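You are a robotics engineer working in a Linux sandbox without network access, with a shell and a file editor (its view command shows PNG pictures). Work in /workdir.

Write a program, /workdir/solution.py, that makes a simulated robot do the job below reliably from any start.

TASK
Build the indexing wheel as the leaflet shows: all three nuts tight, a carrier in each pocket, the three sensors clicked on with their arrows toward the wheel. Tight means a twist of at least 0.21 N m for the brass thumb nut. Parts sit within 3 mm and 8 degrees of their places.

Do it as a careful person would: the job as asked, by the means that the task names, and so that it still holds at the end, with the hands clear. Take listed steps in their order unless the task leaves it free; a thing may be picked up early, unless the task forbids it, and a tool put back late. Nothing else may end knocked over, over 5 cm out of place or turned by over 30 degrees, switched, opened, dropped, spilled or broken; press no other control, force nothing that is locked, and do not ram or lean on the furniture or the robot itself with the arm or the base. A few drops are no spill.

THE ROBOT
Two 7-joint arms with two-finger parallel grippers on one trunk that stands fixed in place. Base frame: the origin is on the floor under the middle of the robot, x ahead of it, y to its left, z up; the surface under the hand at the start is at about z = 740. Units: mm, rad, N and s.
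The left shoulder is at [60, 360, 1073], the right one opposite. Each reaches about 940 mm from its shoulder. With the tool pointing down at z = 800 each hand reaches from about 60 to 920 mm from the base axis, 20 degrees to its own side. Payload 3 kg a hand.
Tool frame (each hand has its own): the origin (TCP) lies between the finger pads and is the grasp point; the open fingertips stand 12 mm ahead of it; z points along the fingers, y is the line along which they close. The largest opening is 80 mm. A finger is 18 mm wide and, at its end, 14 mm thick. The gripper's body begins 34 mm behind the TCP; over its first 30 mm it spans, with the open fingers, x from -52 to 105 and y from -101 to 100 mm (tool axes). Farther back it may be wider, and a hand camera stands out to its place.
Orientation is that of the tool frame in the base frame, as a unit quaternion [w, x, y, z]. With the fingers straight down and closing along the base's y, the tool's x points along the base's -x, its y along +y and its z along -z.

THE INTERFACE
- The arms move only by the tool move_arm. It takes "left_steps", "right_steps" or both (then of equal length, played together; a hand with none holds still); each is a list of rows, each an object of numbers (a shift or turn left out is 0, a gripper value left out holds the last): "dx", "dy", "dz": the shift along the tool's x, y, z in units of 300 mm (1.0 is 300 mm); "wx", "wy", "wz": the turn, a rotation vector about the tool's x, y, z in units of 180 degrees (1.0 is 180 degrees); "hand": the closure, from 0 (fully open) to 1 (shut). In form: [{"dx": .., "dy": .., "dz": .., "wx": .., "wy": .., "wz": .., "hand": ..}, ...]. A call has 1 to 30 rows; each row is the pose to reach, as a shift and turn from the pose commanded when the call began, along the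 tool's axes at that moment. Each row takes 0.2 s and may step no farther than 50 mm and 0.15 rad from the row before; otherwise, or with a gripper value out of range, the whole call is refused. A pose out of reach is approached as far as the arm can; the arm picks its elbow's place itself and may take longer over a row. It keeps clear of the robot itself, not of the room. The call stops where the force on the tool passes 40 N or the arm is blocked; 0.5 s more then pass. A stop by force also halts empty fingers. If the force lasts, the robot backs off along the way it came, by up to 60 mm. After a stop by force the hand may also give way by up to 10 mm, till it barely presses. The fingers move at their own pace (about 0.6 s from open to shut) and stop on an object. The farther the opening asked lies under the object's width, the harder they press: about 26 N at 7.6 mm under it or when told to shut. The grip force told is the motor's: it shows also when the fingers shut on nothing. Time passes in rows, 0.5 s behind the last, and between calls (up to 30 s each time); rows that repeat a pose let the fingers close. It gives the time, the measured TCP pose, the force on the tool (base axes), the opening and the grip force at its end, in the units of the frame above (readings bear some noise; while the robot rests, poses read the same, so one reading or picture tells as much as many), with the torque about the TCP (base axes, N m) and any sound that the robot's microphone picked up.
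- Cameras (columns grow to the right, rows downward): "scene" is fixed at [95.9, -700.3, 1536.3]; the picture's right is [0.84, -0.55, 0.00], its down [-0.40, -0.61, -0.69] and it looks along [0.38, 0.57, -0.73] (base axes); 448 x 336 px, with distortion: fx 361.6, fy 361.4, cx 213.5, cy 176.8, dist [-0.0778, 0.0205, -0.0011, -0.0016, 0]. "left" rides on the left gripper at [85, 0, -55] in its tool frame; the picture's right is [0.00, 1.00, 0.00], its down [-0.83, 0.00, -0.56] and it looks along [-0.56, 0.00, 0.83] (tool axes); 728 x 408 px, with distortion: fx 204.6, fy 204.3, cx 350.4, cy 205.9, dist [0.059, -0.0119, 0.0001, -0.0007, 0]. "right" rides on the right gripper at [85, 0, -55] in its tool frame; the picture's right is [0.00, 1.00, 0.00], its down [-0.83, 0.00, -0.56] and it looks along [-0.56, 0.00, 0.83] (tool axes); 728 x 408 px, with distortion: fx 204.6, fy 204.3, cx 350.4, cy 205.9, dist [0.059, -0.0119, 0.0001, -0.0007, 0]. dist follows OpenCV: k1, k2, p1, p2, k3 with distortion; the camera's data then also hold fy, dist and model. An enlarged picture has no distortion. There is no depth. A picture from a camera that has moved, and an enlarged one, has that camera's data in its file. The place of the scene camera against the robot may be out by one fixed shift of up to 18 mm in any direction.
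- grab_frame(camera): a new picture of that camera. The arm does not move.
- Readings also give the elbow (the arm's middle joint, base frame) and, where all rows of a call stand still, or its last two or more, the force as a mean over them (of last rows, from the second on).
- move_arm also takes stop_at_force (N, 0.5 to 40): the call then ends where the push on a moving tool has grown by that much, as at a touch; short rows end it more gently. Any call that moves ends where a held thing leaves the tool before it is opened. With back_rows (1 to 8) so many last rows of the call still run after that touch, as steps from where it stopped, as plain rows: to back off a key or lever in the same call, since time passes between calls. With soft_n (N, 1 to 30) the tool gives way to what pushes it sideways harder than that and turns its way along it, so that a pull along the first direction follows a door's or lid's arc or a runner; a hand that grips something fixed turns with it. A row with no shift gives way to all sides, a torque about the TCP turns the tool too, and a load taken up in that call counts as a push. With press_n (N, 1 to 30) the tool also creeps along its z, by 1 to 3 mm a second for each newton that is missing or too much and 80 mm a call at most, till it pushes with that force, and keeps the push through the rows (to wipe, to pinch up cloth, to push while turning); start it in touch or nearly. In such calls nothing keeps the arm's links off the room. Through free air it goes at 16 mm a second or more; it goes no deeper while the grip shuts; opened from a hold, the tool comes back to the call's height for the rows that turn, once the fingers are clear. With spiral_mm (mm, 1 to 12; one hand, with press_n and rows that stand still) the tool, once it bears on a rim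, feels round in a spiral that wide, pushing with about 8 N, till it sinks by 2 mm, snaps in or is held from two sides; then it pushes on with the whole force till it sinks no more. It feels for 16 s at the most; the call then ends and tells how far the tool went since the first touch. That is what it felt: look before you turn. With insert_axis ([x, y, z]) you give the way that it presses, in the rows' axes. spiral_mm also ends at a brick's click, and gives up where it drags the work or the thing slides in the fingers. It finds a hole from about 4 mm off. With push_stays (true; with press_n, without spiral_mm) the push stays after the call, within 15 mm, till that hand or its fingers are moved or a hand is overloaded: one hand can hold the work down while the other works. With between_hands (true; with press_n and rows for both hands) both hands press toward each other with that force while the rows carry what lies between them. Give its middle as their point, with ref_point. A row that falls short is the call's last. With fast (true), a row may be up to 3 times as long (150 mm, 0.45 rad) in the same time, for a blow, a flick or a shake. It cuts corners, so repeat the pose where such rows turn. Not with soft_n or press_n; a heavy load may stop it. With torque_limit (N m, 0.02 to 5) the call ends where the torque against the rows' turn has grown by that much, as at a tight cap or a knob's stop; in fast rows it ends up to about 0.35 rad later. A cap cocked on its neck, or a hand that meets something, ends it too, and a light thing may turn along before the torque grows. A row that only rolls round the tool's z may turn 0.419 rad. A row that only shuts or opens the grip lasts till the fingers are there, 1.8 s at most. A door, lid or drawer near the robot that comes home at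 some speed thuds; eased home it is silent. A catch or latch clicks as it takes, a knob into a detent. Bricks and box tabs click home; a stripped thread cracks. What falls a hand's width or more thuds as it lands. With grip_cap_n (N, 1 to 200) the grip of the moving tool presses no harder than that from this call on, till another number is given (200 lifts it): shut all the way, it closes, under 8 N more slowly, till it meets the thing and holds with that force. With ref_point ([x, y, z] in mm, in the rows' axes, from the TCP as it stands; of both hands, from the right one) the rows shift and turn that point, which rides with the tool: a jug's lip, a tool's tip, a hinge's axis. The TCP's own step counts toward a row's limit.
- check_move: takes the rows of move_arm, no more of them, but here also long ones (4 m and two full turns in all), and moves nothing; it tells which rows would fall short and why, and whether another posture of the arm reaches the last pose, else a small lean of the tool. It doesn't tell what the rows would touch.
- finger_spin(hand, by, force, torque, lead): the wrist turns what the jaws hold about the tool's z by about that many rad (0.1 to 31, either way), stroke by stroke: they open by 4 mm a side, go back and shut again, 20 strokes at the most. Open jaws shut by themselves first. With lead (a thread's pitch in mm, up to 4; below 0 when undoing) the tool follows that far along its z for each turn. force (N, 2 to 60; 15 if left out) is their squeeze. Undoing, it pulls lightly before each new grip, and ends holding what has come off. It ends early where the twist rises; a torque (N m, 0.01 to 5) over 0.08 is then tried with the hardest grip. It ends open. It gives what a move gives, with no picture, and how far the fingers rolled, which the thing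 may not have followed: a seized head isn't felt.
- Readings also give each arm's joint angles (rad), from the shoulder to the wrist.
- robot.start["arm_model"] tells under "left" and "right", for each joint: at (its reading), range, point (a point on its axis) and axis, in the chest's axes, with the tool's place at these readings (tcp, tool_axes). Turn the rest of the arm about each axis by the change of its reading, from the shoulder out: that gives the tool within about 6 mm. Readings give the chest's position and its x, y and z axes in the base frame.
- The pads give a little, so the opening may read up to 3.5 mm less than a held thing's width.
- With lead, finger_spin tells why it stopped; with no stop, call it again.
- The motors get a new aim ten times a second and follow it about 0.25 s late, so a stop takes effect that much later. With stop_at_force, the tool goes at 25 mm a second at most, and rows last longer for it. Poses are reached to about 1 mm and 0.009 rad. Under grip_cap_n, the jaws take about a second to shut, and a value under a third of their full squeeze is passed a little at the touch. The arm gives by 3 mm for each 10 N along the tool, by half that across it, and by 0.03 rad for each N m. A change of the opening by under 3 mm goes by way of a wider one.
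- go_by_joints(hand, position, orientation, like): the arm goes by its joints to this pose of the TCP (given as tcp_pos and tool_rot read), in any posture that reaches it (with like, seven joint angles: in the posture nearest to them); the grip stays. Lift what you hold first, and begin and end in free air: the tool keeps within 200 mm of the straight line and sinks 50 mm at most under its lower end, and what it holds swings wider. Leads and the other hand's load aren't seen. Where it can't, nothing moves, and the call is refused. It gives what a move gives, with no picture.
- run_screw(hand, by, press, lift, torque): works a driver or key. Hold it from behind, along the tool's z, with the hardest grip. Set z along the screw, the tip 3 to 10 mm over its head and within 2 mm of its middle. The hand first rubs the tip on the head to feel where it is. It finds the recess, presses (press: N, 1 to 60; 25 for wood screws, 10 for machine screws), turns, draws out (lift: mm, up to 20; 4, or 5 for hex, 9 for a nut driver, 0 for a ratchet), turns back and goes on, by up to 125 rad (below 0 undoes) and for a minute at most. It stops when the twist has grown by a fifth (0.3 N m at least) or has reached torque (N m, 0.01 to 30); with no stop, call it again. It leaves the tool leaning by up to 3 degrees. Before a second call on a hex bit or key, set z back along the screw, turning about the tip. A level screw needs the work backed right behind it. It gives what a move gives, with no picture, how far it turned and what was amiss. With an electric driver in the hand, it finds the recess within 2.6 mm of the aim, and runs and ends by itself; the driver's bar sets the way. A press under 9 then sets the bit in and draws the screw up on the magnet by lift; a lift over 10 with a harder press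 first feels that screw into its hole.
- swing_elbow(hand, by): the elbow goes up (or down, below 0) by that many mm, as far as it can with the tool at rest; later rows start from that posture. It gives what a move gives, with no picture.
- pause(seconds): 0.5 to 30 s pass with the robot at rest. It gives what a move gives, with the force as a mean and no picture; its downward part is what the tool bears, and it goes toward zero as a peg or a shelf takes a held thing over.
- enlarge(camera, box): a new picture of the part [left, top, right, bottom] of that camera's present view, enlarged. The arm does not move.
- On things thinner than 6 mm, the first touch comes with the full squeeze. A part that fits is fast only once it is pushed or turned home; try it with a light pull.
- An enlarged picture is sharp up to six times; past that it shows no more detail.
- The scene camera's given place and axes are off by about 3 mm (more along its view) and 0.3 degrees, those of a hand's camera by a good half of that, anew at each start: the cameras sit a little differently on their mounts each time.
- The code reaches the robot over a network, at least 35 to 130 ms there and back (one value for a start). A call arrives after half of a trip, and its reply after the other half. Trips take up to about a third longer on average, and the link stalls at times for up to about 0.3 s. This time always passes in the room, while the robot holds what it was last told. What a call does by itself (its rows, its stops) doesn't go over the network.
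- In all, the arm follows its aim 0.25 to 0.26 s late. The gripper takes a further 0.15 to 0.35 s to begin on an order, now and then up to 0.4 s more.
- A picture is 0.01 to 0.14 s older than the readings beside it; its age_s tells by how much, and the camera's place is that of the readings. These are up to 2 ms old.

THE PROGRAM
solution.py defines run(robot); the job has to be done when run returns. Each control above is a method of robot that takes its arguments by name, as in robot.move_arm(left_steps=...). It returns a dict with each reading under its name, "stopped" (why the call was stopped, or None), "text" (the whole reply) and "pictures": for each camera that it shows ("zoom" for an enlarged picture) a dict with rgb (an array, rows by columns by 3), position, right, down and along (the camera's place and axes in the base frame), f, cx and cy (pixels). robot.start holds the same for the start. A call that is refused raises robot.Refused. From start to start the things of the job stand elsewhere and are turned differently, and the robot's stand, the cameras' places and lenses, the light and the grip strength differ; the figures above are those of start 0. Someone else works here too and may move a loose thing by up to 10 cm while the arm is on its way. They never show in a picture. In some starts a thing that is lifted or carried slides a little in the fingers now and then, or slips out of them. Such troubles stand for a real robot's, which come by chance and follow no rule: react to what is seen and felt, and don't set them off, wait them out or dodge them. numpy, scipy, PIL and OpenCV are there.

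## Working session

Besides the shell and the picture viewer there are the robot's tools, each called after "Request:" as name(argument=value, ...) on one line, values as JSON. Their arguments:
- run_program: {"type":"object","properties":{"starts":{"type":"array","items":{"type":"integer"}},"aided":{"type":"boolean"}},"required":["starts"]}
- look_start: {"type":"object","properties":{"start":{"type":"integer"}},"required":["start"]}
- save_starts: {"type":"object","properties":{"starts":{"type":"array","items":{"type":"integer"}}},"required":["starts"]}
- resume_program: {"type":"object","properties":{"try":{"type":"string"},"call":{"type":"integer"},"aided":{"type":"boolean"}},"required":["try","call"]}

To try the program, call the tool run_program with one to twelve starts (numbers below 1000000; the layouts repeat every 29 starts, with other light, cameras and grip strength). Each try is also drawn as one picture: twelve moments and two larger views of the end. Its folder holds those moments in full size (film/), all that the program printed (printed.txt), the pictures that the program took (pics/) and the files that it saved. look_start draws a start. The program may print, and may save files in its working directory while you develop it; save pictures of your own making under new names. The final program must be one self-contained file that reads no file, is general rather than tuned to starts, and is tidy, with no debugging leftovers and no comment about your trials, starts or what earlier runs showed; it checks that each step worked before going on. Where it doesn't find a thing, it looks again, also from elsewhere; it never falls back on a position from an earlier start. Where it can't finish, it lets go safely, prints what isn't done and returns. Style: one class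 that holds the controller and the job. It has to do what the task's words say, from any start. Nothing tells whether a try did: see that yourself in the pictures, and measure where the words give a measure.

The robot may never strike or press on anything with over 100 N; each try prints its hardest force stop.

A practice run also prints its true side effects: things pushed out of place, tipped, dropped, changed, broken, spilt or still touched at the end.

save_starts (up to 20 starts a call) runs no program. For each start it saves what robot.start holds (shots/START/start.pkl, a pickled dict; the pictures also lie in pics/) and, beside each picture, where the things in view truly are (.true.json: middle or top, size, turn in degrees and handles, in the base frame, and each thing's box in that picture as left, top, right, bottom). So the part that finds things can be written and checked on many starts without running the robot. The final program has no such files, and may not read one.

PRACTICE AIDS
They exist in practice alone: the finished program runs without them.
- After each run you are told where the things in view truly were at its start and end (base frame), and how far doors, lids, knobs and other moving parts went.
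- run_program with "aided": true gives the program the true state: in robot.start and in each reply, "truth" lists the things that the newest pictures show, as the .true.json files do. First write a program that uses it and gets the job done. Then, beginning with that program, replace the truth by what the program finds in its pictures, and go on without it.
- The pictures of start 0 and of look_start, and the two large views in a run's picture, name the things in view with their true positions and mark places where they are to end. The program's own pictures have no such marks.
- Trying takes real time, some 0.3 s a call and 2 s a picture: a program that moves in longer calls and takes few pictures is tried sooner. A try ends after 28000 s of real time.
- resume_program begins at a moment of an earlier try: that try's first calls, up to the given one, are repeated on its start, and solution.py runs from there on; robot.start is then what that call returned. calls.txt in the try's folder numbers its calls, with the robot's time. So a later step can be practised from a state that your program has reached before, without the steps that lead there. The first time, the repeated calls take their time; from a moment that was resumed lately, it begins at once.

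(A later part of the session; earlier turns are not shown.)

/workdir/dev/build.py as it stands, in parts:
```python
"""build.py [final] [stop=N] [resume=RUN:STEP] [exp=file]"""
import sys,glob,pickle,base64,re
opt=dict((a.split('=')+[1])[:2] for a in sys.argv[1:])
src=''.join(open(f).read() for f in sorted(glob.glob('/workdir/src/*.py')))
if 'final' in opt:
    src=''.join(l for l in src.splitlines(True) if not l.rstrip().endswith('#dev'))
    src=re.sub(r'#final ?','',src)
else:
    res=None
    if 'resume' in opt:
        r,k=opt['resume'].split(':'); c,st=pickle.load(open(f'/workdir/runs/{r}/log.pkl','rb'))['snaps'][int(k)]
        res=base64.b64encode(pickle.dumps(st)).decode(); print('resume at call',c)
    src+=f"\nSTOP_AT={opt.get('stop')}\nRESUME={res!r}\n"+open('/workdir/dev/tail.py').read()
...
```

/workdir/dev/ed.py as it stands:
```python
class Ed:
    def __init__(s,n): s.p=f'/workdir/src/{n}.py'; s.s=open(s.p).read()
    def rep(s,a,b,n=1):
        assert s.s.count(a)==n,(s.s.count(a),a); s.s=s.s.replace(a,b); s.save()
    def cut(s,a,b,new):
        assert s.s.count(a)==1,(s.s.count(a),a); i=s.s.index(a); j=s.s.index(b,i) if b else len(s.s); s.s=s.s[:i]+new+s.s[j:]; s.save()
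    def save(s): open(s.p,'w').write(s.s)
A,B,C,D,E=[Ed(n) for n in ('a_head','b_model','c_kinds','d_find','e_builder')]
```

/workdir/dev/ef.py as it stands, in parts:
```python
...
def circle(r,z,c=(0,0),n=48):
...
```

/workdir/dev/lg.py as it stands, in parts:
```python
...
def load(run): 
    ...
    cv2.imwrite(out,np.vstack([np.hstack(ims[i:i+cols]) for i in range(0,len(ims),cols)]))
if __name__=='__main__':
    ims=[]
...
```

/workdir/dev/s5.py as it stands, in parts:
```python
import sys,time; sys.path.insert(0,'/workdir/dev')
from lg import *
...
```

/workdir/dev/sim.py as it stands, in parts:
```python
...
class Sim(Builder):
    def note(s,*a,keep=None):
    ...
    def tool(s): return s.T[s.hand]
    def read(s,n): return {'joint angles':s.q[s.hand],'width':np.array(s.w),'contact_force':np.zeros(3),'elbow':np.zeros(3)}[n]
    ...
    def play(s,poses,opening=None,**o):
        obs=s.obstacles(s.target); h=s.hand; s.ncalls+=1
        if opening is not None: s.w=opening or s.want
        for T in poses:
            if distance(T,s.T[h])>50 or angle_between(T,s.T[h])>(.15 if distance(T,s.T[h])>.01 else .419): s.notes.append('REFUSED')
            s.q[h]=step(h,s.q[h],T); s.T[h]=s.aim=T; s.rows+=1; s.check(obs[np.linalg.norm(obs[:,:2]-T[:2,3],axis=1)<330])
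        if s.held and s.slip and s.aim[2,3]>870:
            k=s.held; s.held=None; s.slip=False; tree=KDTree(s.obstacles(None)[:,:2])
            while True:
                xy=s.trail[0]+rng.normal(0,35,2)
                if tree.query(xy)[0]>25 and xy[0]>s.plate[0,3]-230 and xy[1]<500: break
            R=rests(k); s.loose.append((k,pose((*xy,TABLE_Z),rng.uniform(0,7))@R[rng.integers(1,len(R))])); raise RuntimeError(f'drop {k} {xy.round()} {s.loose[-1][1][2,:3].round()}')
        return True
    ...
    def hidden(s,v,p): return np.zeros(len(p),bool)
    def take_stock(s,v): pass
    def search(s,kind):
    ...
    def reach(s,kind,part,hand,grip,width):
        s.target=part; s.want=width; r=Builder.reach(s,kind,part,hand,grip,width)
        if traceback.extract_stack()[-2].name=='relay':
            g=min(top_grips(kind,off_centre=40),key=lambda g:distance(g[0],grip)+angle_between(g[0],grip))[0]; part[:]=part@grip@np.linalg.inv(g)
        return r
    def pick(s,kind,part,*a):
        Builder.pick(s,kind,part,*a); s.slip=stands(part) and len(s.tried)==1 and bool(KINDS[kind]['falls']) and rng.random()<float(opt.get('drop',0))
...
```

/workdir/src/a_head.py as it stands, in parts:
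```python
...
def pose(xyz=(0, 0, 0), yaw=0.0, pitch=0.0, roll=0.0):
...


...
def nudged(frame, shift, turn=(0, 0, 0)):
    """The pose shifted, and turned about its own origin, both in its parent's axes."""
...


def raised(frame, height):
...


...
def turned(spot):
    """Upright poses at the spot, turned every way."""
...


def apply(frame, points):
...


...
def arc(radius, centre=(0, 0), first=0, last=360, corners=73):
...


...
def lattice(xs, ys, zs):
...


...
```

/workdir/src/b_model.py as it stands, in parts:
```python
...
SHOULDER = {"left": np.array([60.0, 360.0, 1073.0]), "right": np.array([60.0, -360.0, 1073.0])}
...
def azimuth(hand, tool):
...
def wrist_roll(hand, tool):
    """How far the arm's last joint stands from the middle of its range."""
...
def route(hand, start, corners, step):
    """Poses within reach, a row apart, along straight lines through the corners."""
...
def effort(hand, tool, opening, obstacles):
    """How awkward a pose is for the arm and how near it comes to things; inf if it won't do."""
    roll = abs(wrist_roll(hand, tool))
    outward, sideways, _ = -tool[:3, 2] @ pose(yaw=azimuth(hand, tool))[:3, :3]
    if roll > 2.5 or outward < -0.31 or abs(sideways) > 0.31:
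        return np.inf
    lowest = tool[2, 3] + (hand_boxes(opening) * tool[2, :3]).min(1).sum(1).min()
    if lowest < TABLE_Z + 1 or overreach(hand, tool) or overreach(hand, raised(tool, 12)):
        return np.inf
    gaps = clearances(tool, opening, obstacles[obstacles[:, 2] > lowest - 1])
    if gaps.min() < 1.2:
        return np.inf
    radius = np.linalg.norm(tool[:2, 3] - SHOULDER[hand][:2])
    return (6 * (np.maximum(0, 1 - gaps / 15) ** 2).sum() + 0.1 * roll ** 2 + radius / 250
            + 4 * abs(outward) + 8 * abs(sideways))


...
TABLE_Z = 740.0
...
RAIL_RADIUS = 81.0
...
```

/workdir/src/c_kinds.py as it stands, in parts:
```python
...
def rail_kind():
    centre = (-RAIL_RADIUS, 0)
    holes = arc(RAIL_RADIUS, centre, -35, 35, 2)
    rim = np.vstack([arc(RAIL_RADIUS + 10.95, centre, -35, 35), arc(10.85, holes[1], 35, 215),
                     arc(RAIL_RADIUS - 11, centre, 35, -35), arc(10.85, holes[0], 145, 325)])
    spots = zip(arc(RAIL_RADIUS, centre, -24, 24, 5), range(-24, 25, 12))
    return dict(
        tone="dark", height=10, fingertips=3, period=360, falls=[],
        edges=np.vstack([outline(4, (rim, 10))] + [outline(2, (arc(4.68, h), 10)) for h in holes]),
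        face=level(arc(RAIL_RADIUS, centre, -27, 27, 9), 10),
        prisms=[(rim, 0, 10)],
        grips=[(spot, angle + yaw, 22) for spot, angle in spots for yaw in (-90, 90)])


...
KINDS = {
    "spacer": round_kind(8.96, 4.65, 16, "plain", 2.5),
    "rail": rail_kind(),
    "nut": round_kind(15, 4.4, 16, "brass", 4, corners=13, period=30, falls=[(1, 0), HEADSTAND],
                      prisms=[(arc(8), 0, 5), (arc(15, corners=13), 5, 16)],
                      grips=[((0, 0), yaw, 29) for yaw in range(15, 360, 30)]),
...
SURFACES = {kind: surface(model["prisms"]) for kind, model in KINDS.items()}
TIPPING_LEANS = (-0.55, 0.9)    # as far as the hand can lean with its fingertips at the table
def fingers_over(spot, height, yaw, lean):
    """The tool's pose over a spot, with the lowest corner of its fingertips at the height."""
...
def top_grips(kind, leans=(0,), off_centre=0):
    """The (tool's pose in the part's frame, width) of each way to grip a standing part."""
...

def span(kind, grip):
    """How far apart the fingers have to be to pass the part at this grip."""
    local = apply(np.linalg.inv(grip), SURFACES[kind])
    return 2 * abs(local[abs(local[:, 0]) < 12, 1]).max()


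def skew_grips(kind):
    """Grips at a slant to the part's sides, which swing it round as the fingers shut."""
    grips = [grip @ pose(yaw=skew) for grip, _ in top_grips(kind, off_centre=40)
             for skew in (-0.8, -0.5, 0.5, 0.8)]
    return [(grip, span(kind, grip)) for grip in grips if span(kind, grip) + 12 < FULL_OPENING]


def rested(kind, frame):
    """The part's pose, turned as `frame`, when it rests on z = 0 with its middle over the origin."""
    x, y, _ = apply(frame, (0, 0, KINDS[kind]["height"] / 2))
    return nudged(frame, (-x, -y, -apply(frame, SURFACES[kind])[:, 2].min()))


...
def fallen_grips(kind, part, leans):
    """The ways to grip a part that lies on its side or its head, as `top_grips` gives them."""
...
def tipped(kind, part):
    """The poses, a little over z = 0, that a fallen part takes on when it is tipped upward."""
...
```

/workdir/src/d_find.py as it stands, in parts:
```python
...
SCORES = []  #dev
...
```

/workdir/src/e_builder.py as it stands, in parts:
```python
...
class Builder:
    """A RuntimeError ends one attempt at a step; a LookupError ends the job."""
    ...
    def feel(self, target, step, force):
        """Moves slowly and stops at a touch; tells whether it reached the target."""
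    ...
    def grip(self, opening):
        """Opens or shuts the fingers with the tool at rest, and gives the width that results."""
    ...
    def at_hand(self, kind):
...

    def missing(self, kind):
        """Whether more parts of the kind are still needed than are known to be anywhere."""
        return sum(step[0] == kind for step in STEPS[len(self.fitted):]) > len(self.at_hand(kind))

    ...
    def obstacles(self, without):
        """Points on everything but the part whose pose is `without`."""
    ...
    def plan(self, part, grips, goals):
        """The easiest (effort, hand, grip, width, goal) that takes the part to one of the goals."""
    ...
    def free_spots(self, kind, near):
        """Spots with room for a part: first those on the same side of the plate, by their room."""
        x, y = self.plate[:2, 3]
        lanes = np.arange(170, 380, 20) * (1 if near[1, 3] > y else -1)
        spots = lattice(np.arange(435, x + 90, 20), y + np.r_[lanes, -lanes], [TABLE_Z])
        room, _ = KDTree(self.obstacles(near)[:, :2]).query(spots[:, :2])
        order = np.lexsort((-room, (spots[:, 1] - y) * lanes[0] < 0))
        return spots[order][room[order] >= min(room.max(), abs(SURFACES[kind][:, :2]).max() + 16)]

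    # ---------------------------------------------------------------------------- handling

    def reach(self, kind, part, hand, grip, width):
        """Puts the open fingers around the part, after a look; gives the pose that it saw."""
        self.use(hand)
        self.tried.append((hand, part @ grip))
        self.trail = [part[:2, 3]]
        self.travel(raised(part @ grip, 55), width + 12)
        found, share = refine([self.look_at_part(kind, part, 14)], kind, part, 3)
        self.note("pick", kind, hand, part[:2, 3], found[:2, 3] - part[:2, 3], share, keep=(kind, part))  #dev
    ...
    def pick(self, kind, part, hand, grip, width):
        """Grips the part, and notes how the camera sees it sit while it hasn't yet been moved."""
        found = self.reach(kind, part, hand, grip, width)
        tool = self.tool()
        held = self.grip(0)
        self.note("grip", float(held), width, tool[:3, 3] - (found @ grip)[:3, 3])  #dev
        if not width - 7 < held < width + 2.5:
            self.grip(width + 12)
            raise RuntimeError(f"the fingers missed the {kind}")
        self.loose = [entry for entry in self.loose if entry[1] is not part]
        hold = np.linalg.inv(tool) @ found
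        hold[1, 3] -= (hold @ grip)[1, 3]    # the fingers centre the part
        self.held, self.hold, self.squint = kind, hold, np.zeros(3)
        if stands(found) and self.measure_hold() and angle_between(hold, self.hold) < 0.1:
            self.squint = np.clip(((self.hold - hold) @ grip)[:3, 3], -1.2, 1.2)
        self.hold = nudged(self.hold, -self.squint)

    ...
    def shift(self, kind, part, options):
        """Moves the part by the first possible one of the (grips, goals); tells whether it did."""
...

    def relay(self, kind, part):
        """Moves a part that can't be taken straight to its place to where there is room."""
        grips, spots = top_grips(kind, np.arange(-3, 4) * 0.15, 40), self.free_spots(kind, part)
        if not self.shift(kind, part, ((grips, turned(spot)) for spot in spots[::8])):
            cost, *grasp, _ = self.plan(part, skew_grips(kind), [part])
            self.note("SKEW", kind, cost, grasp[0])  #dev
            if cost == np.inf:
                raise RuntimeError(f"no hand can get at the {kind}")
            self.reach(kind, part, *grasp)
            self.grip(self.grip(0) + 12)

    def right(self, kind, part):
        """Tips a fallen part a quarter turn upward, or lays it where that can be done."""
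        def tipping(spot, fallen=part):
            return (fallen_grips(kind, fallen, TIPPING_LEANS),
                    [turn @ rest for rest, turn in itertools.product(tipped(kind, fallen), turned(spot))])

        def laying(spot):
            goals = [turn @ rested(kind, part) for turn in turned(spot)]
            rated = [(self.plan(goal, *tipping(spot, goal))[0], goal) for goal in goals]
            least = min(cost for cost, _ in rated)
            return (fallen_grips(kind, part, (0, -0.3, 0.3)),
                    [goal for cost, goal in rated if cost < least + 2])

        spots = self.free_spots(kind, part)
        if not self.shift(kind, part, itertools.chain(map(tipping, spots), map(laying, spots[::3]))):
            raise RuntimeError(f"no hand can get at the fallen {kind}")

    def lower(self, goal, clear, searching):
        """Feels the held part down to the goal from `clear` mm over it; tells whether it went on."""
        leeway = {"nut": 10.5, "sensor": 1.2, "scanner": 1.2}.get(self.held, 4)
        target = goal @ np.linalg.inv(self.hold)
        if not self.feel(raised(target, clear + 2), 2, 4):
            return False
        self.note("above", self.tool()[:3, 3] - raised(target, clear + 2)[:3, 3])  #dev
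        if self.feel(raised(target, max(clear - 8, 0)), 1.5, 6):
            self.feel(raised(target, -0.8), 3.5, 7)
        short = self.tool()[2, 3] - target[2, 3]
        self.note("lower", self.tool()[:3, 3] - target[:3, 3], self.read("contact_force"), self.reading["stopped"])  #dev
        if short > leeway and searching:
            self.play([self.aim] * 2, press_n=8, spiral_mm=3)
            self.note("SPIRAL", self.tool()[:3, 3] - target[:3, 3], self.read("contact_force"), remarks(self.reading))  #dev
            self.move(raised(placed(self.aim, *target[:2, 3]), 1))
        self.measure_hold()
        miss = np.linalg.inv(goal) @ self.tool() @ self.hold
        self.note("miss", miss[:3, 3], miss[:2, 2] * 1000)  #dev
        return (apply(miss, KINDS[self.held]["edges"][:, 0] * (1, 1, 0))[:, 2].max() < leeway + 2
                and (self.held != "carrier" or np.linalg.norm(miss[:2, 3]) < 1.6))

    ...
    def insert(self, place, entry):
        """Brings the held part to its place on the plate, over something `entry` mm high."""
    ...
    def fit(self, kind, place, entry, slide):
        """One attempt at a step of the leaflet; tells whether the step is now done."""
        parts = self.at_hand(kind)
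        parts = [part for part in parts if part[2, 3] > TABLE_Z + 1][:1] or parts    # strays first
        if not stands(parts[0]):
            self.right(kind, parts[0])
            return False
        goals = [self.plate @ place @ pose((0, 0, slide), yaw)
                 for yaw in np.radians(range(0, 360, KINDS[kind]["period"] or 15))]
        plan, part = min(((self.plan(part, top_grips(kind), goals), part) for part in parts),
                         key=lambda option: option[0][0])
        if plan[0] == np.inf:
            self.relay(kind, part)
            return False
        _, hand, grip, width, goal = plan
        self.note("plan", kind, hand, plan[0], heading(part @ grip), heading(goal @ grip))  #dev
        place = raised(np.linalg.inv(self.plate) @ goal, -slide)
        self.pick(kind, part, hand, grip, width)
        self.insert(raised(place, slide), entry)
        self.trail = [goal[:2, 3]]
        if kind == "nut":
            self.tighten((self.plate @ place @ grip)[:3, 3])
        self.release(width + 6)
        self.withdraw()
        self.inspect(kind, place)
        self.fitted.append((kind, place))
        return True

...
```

```bash
cd /workdir && cat > dev/map.py <<'E'
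import sys; sys.path.insert(0,'/workdir/dev')
from lg import *
def plot(b,extra=()):
    im=np.full((380,660,3),255,np.uint8); px=lambda p:(int((600-p[1])/2),int((900-p[0])/2))
    for p in b.obstacles(None): cv2.circle(im,px(p),0,(0,0,0),-1)
    for k,p in b.loose: cv2.putText(im,k[:2],px(p[:3,3]+(0,-12,0)),0,.35,(0,0,255),1)
    for p in extra: cv2.circle(im,px(p),0,(255,0,0),-1)
    return im
if __name__=='__main__':
    ims=[]
    for a in sys.argv[1:]:
        r,k=a.split(':'); b=Builder.__new__(Builder); vars(b).update(load(r)['snaps'][int(k)][1]); ims.append(plot(b)); cv2.putText(ims[-1],a,(60,20),0,.6,(0,100,0),2)
    ims+=[ims[0]*0]*(len(ims)%2)
    cv2.imwrite('v/a.png',np.vstack([np.hstack(ims[i:i+2]) for i in range(0,len(ims),2)]))
E
python3 -c "
import pickle
for r in ('023_start17','023_start19','018_start6','018_start10'): print(r,list(pickle.load(open(f'runs/{r}/log.pkl','rb'))['snaps']))"; python3 dev/map.py 023_start17:12 023_start19:5 018_start6:4 018_start10:4
```

```text
023_start17 [0, 1, 2, 3, 4, 5, 6, 7, 8, 9, 10, 11, 12]
023_start19 [0, 1, 2, 3, 4, 5]
018_start6 [0, 1, 2, 3, 4, 5, 6, 7, 8, 9, 10, 11, 12, 13, 14, 15, 16, 17, 18, 19]
018_start10 [0, 1, 2, 3, 4, 5]
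```

View /workdir/v/a.png

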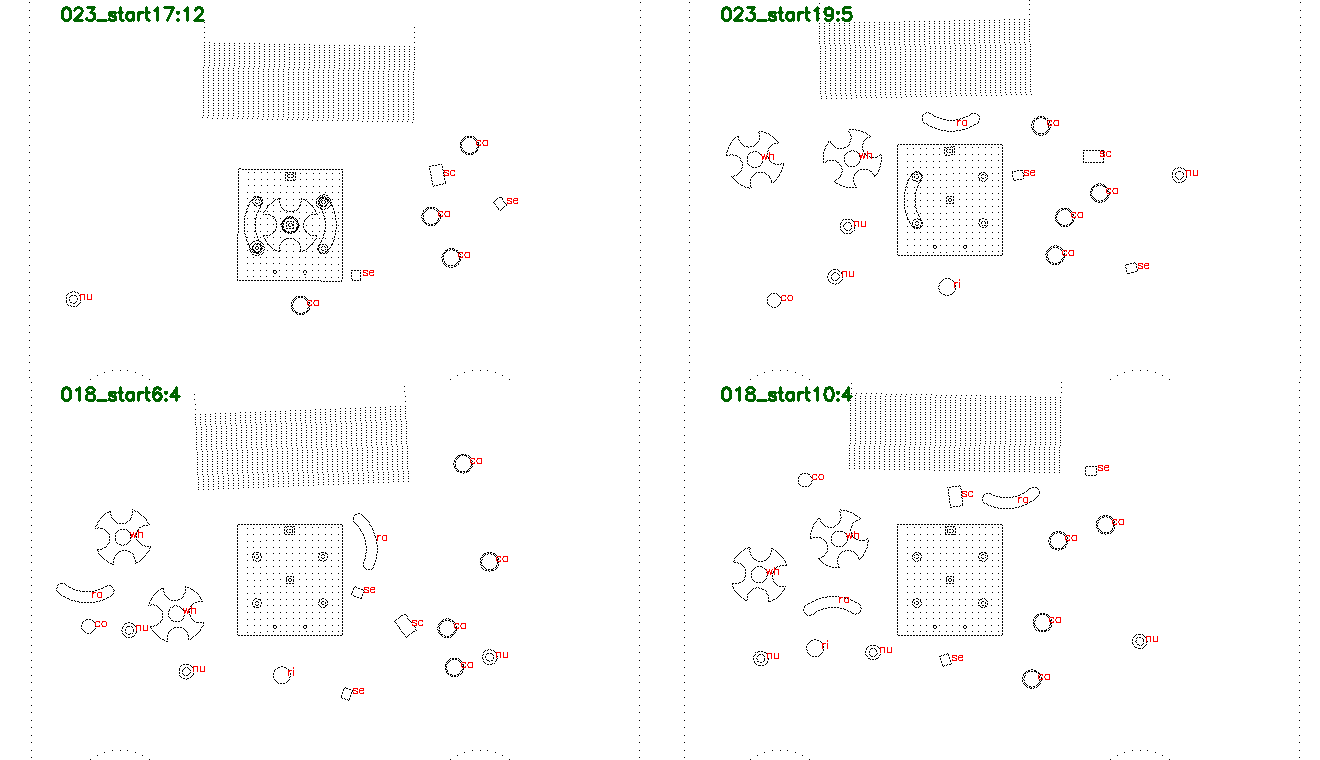

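```bash
cd /workdir && cat > /tmp/e2.py <<'E'
import sys; sys.path.insert(0,'/workdir/dev')
from ed import *
C.rep("spots = zip(arc(RAIL_RADIUS, centre, -24, 24, 5), range(-24, 25, 12))","spots = zip(arc(RAIL_RADIUS, centre, -33, 33, 7), range(-33, 34, 11))")
C.cut('def skew_grips(','def rested(','')
C.rep('''def span(kind''','''def touches(kind):
    """The ways to hold the shut fingertips just over a standing part, as `top_grips` gives them."""
    model = KINDS[kind]
    spots = np.unique([spot for spot, _, _ in model["grips"]], axis=0)
    return [(fingers_over(spot, model["height"] + 3, yaw, lean), 0)
            for spot in spots for yaw in np.radians(range(0, 360, 10)) for lean in (0, 0.15, 0.3)]


def span(kind''')
B.cut('''    roll = abs(wrist_roll(hand, tool))
    outward''','''    lowest = tool''','''    roll = abs(wrist_roll(hand, tool))
    radius = np.linalg.norm(tool[:2, 3] - SHOULDER[hand][:2])
    outward, sideways, _ = -tool[:3, 2] @ pose(yaw=azimuth(hand, tool))[:3, :3]
    if roll > 2.5 or outward < -0.31 - max(0, radius - 600) / 1000 or abs(sideways) > 0.31:
        return np.inf
''')
B.rep('''        return np.inf
    radius = np.linalg.norm(tool[:2, 3] - SHOULDER[hand][:2])
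    return (6''','''        return np.inf
    return (6''')
E.rep('''        self.loose = [entry for entry in self.loose if entry[1] is not part]
        hold =''','''        self.forget(part)
        hold =''')
E.rep('''    def missing(self''','''    def forget(self, part):
        self.loose = [(kind, place) for kind, place in self.loose if place is not part]

    def missing(self''')
E.cut('    def relay(','    def right(','''    def drag(self, kind, part, grips):
        """Draws the part along under the shut fingertips, to where one of the grips fits."""
        self.forget(part)
        others, shifts = KDTree(self.obstacles(None)[:, :2]), range(-125, 126, 25)
        for x, y, turn in sorted(lattice(shifts, shifts, range(-70, 71, 35)), key=np.linalg.norm):
            way = [nudged(part, (share * x, share * y, 0), (0, 0, share * turn / 100))
                   for share in np.arange(1, 9) / 8]
            swept = np.vstack([apply(place, SURFACES[kind]) for place in way])
            if others.query(swept[:, :2])[0].min() < 9:
                continue
            if any(self.plan(place, grips, [place])[0] == np.inf for place in way[:-4:-1]):
                continue
            cost, *grasp, _ = self.plan(part, touches(kind), way[-1:])
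            if cost < np.inf:
                self.note("DRAG", kind, cost, grasp[0], x, y, turn, "lean", (part @ grasp[1])[2, 0], grasp[1][:2, 3])  #dev
                self.reach(kind, part, *grasp)
                self.grip(0)
                self.feel(raised(self.aim, -6), 0.8, 3)
                corners = [place @ np.linalg.inv(part) @ self.aim for place in way]
                self.play([self.aim] * 3 + route(self.hand, self.aim, corners, 6), press_n=8)
                self.trail = [way[-1][:2, 3]]
                return
        raise RuntimeError(f"no hand can get at the {kind}")

    def relay(self, kind, part):
        """Moves a part that can't be taken straight to its place to where there is room."""
        grips, spots = top_grips(kind, np.arange(-3, 4) * 0.15, 50), self.free_spots(kind, part)
        if not self.shift(kind, part, ((grips, turned(spot)) for spot in spots[::8])):
            self.drag(kind, part, grips)

''')
E
python3 /tmp/e2.py && python3 - <<'E'
p='/workdir/dev/sim.py'; s=open(p).read()
i=s.index("        if traceback.extract_stack()[-2].name=='relay':"); j=s.index("        return r\n",i)
s=s[:i]+"        s.touch=(kind,grip)\n"+s[j:]
s=s.replace("        if s.held and s.slip and","        if 'press_n' in o: P=s.aim@np.linalg.inv(s.touch[1]); P[2,3]=TABLE_Z; s.loose.append((s.touch[0],P)); s.target=P\n        if s.held and s.slip and")
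s=s.replace("def take_stock(s,v)","def take_stock(s,v,k=None)")
open(p,'w').write(s)
E
cat /tmp/s5a.txt | tail -6; python3 dev/sim.py v=1 runs/023_start17 runs/023_start19 runs/018_start6 runs/018_start10
```

```text
018_start26 20 [] 0.01 41
018_start3 20 [] 0.0 38
018_start6 20 [] 0.0 35
018_start7 20 [] 0.0 40
018_start8 20 [] 0.0 38
018_start9 20 [] 0.01 41
023_start17 0 20 8s rows 2452 calls 466 gbj 21
      #5 SHIFT rail 13.11 left lean -0.00 -0.00 [435.   210.04 740.  ] 1.00
      #5 SHIFT rail 7.49 left lean -0.00 -0.00 [435.   210.04 740.  ] 1.00
      #5 SHIFT rail 7.73 left lean -0.00 -0.00 [435.   210.04 740.  ] 1.00
      #12 SHIFT nut 10.84 right lean -0.43 -0.43 [495.   330.04 740.  ] 1.00
      #12 EXAMINE nut [495.   330.04 740.  ] 4 [495.   330.04 740.  ] 
      #18 SHIFT sensor 3.04 right lean -0.00 -0.00 [ 435.   -349.96  740.  ] 1.00
      #18 EXAMINE sensor [ 435.   -349.96  740.  ] 3 [ 435.   -349.96  740.  ] 
Stopped: no rail is to be seen. Not done: rail, nut, nut, ring, wheel, wheel, collar, nut, carrier, carrier, carrier, carrier, sensor, sensor, scanner
023_start19 0 5 5s rows 446 calls 87 gbj 6
    ! elbow -0.83 3 l ['pick', 'pick', 'grip'] [390.0, 464.0, 754.0]
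      #5 TROUBLE no hand can get at the rail [499.9  100.93 890.7 ]
      #5 GAVEUP Traceback (most recent call last):|  File "<string>", line 1504, in build|  File "<string>", line 1487, in complete|LookupError: no rail is to be seen|
018_start6 0 20 9s rows 2029 calls 387 gbj 15
      #5 DRAG rail 4.88 right 0.00 -25.00 0.00 lean -0.00 [0. 0.]
      #12 SHIFT nut 5.91 right lean -0.15 -0.15 [ 555. -230.  740.] 1.00
      #12 EXAMINE nut [ 555. -230.  740.] 4 [ 555. -230.  740.] 
018_start10 0 20 10s rows 2349 calls 435 gbj 20
      #5 DRAG rail 5.88 right 0.00 0.00 35.00 lean -0.00 [0. 0.]
      #5 SHIFT rail 19.25 left lean 0.43 0.43 [ 475.   -290.01  740.  ] 1.00
      #12 SHIFT nut 4.65 left lean 0.15 0.15 [535.   329.99 740.  ] 1.00
      #12 EXAMINE nut [535.   329.99 740.  ] 4 [535.   329.99 740.  ] 
      #19 SHIFT scanner 9.75 right lean 0.30 0.30 [ 435.   -350.01  740.  ] 1.00
      #19 EXAMINE scanner [ 435.   -350.01  740.  ] 3 [ 435.   -350.01  740.  ] 
```

```bash
cd /workdir && cat > dev/z2.py <<'E'
import sys,time; sys.path.insert(0,'/workdir/dev')
from lg import *
b=Builder.__new__(Builder); vars(b).update(load(sys.argv[1])['snaps'][5][1]); kind='rail'; part=b.at_hand(kind)[0]; b.forget(part); b.tried=[]
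grips=top_grips(kind, np.arange(-3, 4) * 0.15, 50)
others, shifts = KDTree(b.obstacles(None)[:, :2]), range(-250, 251, 25)
t=time.time(); n=0
for x, y, turn in sorted(lattice(shifts, shifts, range(-75, 76, 25)), key=np.linalg.norm):
    way = [nudged(part, (share * x, share * y, 0), (0, 0, share * turn / 100)) for share in np.arange(1, 9) / 8]
    swept = np.vstack([apply(place, SURFACES[kind]) for place in way]); c=others.query(swept[:, :2])[0].min()
    if c<5: continue
    e=[b.plan(place, grips, [place])[0] for place in way[:-4:-1]]
    if e[0]<np.inf:
        p=b.plan(part, touches(kind), way[-1:]); print(x,y,turn,c.round(1),np.array(e),p[0],p[1],round(time.time()-t)); n+=1
        if n>22: break
E
python3 dev/z2.py 023_start19
```

```text
0.0 -25.0 -50.0 13.0 [34.27   inf   inf] 9.929327902775446 right 6
0.0 -25.0 50.0 15.3 [44.08   inf   inf] 11.41891938595754 left 7
0.0 -50.0 50.0 15.8 [44.09   inf   inf] 9.759769637482366 left 10
0.0 -25.0 75.0 5.9 [41.06   inf 44.39] 9.62898750141103 left 13
0.0 -75.0 50.0 16.3 [42.04   inf   inf] 10.20992521543835 left 16
0.0 -50.0 75.0 5.9 [22.53 29.47 43.14] 10.930372183831434 left 18
0.0 50.0 75.0 6.0 [31.1  34.24   inf] 9.444553599694341 left 19
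0.0 75.0 -50.0 11.1 [31.64   inf   inf] 8.749303953608225 right 20
0.0 -75.0 -75.0 7.1 [22.75 26.01 29.34] 9.526106927333448 right 23
0.0 -75.0 75.0 5.8 [19.14 21.07 30.4 ] 13.26422697956543 right 24
0.0 -100.0 50.0 16.6 [31.62   inf   inf] 9.173184833001947 right 26
0.0 100.0 -50.0 11.1 [35.67   inf   inf] 8.836667951305072 right 28
0.0 -100.0 -75.0 8.2 [20.49 19.15 31.45] 9.191116997133992 right 29
0.0 -100.0 75.0 5.9 [16.66 20.48 26.46] 13.449772604097447 right 30
0.0 100.0 75.0 5.7 [24.49 36.75   inf] 9.029009218570222 left 32
0.0 125.0 -50.0 10.1 [28.54 35.12   inf] 9.254503008573419 left 34
0.0 -125.0 75.0 5.8 [14.23 21.08 29.62] 9.16102418979698 right 36
0.0 150.0 -50.0 10.1 [28.04 32.31   inf] 9.177180018104801 left 37
-25.0 -150.0 -75.0 5.5 [26.62 17.38 24.02] 9.62850184846652 right 38
50.0 -250.0 25.0 6.3 [5.35 7.83  inf] 8.588635763272636 right 41
```

```bash
cd /workdir && cat > /tmp/e3.py <<'E'
import sys; sys.path.insert(0,'/workdir/dev')
from ed import *
E.rep('''    # ---------------------------------------------------------------------------- handling
''','''    def handiest(self, places, onward):
        """Those of the places from which the move `onward(place)`, as (grips, goals), is easiest."""
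        costs = [self.plan(place, *onward(place))[0] for place in places]
        return [place for place, cost in zip(places, costs) if cost < min(costs) + 3]

    def plan_drag(self, kind, part, grips):
        """The (grasp, poses) by which to slide the part to where one of the grips fits well."""
        others, shifts = KDTree(self.obstacles(part)[:, :2]), range(-200, 201, 25)
        least, best = np.inf, None
        for move in sorted(lattice(shifts, shifts, range(-75, 76, 25)), key=np.linalg.norm)[1:]:
            way = [nudged(part, (x, y, 0), (0, 0, turn / 100)) for x, y, turn in np.linspace(0, move, 9)]
            gaps = (others.query(apply(place, SURFACES[kind])[:, :2])[0].min() for place in way)
            cost, needed = np.linalg.norm(move) / 8, min(8, next(gaps) - 0.5)
            if cost + 4 < least and all(gap > needed for gap in gaps):
                cost += self.plan(way[-1], grips, way[-1:])[0]
                if cost < least:
                    pressing, *grasp, _ = self.plan(part, touches(kind), way[-1:])
                    if pressing < np.inf:
                        least, best = cost, (grasp, way[1:])
                        SCORES.append((cost, pressing, move))  #dev
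        if best is None:
            raise RuntimeError(f"no hand can get at the {kind}")
        return best

    # ---------------------------------------------------------------------------- handling
''')
E.cut('    def drag(','    def lower(','''    def drag(self, kind, part, grips):
        """Draws a part that none of the grips fits along the table, under the shut fingertips."""
        self.forget(part)
        self.trail = [part[:2, 3]]
        grasp, way = self.plan_drag(kind, part, grips)
        self.note("DRAG", kind, *SCORES[-1], grasp[0], "lean", (part @ grasp[1])[2, 0], grasp[1][:2, 3])  #dev
        self.reach(kind, part, *grasp)
        self.grip(0)
        self.feel(raised(self.aim, -6), 0.8, 3)
        corners = [place @ np.linalg.inv(part) @ self.aim for place in way]
        self.trail = [way[-1][:2, 3]]
        self.play([self.aim] * 3 + route(self.hand, self.aim, corners, 8), press_n=8)

    def relay(self, kind, part, goals):
        """Moves a part that can't be taken straight to one of the goals to where it can."""
        grips = top_grips(kind, np.arange(-3, 4) * 0.15, 50)
        options = ((grips, self.handiest(turned(spot), lambda _: (top_grips(kind), goals)))
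                   for spot in self.free_spots(kind, part)[::8])
        if self.plan(part, grips, [part])[0] == np.inf or not self.shift(kind, part, options):
            self.drag(kind, part, grips)

    def right(self, kind, part):
        """Tips a fallen part a quarter turn upward, or lays it where that can be done."""
        def tipping(spot, fallen=part):
            return (fallen_grips(kind, fallen, TIPPING_LEANS),
                    [turn @ rest for rest in tipped(kind, fallen) for turn in turned(spot)])

        def laying(spot):
            places = [turn @ rested(kind, part) for turn in turned(spot)]
            return (fallen_grips(kind, part, (0, -0.3, 0.3)),
                    self.handiest(places, lambda place: tipping(spot, place)))

        spots = self.free_spots(kind, part)
        if not self.shift(kind, part, itertools.chain(map(tipping, spots), map(laying, spots[::3]))):
            raise RuntimeError(f"no hand can get at the fallen {kind}")

''')
E.rep("self.relay(kind, part)","self.relay(kind, part, goals)")
E
python3 /tmp/e3.py; (python3 dev/sim.py v=1 runs/018* | grep -v EXAMINE > /tmp/sa.txt 2>&1 &); python3 dev/sim.py v=1 runs/023* | grep -v EXAMINE; sleep 5; cat /tmp/sa.txt
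```

```text
023_start14 0 20 7s rows 2001 calls 390 gbj 11
    ! gap 0.4 5 l ['pick', 'reach', 'reach', 'feel'] [573.0, 182.0, 765.0]
      #4 SHIFT rail 8.01 right lean -0.30 -0.30 [ 435.   -350.02  740.  ] 1.00
      #5 SHIFT rail 18.75 left lean -0.15 -0.15 [535.   249.98 740.  ] 1.00
023_start15 0 20 9s rows 2065 calls 389 gbj 15
      #11 SHIFT collar 6.79 left lean 0.30 0.30 [555.   349.86 740.  ] 1.00
      #18 SHIFT sensor 4.54 right lean -0.00 -0.00 [ 435.   -350.14  740.  ] 1.00
023_start16 0 20 6s rows 2015 calls 398 gbj 13
      #5 SHIFT rail 6.36 left lean -0.15 -0.15 [435.   250.05 740.  ] 1.00
      #18 SHIFT sensor 5.54 right lean -0.00 -0.00 [ 635.   -349.95  740.  ] 1.00
023_start17 0 20 8s rows 2275 calls 426 gbj 20
      #5 SHIFT rail 13.30 left lean -0.00 -0.00 [435.   210.04 740.  ] 1.00
      #12 SHIFT nut 10.84 right lean -0.43 -0.43 [495.   330.04 740.  ] 1.00
      #18 SHIFT sensor 3.04 right lean -0.00 -0.00 [ 435.   -349.96  740.  ] 1.00
023_start18 0 20 6s rows 1711 calls 352 gbj 11
023_start19 0 20 14s rows 1961 calls 381 gbj 12
    ! elbow -0.83 3 l ['pick', 'pick', 'grip'] [390.0, 464.0, 754.0]
      #5 DRAG rail 36.12 9.19 [   0. -100.  -75.] right lean 0.15 [0. 0.]
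      #5 SHIFT rail 16.11 left lean -0.00 -0.00 [435.   349.93 740.  ] 1.00
023_start22 0 20 6s rows 1772 calls 354 gbj 11
023_start23 0 20 6s rows 1777 calls 350 gbj 11
023_start24 0 20 6s rows 1790 calls 352 gbj 17
023_start25 0 20 6s rows 1912 calls 372 gbj 11
      #18 SHIFT sensor 4.27 right lean -0.00 -0.00 [ 435.   -350.17  740.  ] 1.00
023_start27 0 20 5s rows 1771 calls 354 gbj 12
Stopped: no wheel is to be seen. Not done: wheel, wheel, collar, nut, carrier, carrier, carrier, carrier, sensor, sensor, scanner
023_start28 0 9 5s rows 994 calls 196 gbj 8
    ! elbow -3.21 3 l ['shift', 'pick', 'pick', 'grip'] [330.0, 454.0, 757.0]
      #3 SHIFT spacer 9.31 left lean 0.30 0.30 [575.   389.97 740.  ] 1.00
      #9 GAVEUP Traceback (most recent call last):|  File "<string>", line 1517, in build|  File "<string>", line 1500, in complete|LookupError: no wheel is to be seen|
```

```bash
cd /workdir && sleep 20; cat /tmp/sa.txt; python3 dev/build.py resume=023_start17:12 stop=13
```

```text
018_start10 0 20 13s rows 2203 calls 419 gbj 18
      #5 DRAG rail 11.77 5.76 [-25. -25.   0.] right lean -0.00 [0. 0.]
      #12 SHIFT nut 4.65 left lean 0.15 0.15 [535.   329.99 740.  ] 1.00
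      #19 SHIFT scanner 9.75 right lean 0.30 0.30 [ 435.   -350.01  740.  ] 1.00
018_start11 0 20 6s rows 1780 calls 348 gbj 12
018_start12 0 20 7s rows 1962 calls 374 gbj 10
      #18 SHIFT sensor 4.52 right lean -0.00 -0.00 [ 635.  -350.1  740. ] 1.00
018_start13 0 20 7s rows 1990 calls 390 gbj 16
    ! elbow 4.69 12 l ['set_down', 'set_down', 'travel'] [313.0, 392.0, 893.0]
      #12 SHIFT nut 5.79 left lean 0.30 0.30 [515.   329.91 740.  ] 1.00
018_start2 0 20 10s rows 1950 calls 377 gbj 17
      #8 SHIFT ring 4.60 left lean 0.15 0.15 [435.   329.89 740.  ] 1.00
018_start20 0 20 7s rows 1890 calls 368 gbj 12
      #5 SHIFT rail 9.34 right lean -0.00 -0.00 [ 475.   -170.07  740.  ] 1.00
018_start26 0 20 8s rows 2210 calls 408 gbj 15
    ! elbow -20.66 7 l ['pick', 'pick', 'grip'] [329.0, 480.0, 756.0]
    ! gap 0.0 7 l ['reach', 'reach', 'travel'] [329.0, 480.0, 848.0]
      #12 SHIFT nut 7.22 left lean -0.15 -0.15 [495.   329.86 740.  ] 1.00
      #18 SHIFT sensor 6.02 right lean -0.15 -0.15 [ 435.   -350.14  740.  ] 1.00
018_start3 0 20 7s rows 1811 calls 354 gbj 14
018_start6 0 20 16s rows 2037 calls 387 gbj 15
      #5 DRAG rail 13.64 4.94 [  0. -50.  50.] right lean -0.00 [0. 0.]
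      #12 SHIFT nut 5.91 right lean -0.15 -0.15 [ 555. -230.  740.] 1.00
018_start7 0 20 6s rows 1748 calls 352 gbj 13
018_start8 0 20 6s rows 1799 calls 352 gbj 10
018_start9 0 20 7s rows 1925 calls 372 gbj 14
      #5 SHIFT rail 6.11 left lean -0.00 -0.00 [475.   389.98 740.  ] 1.00
resume at call 618
1574 lines
```

```bash
cd /workdir && python3 dev/build.py && cp -r src src_026
```

```text
1574 lines
```

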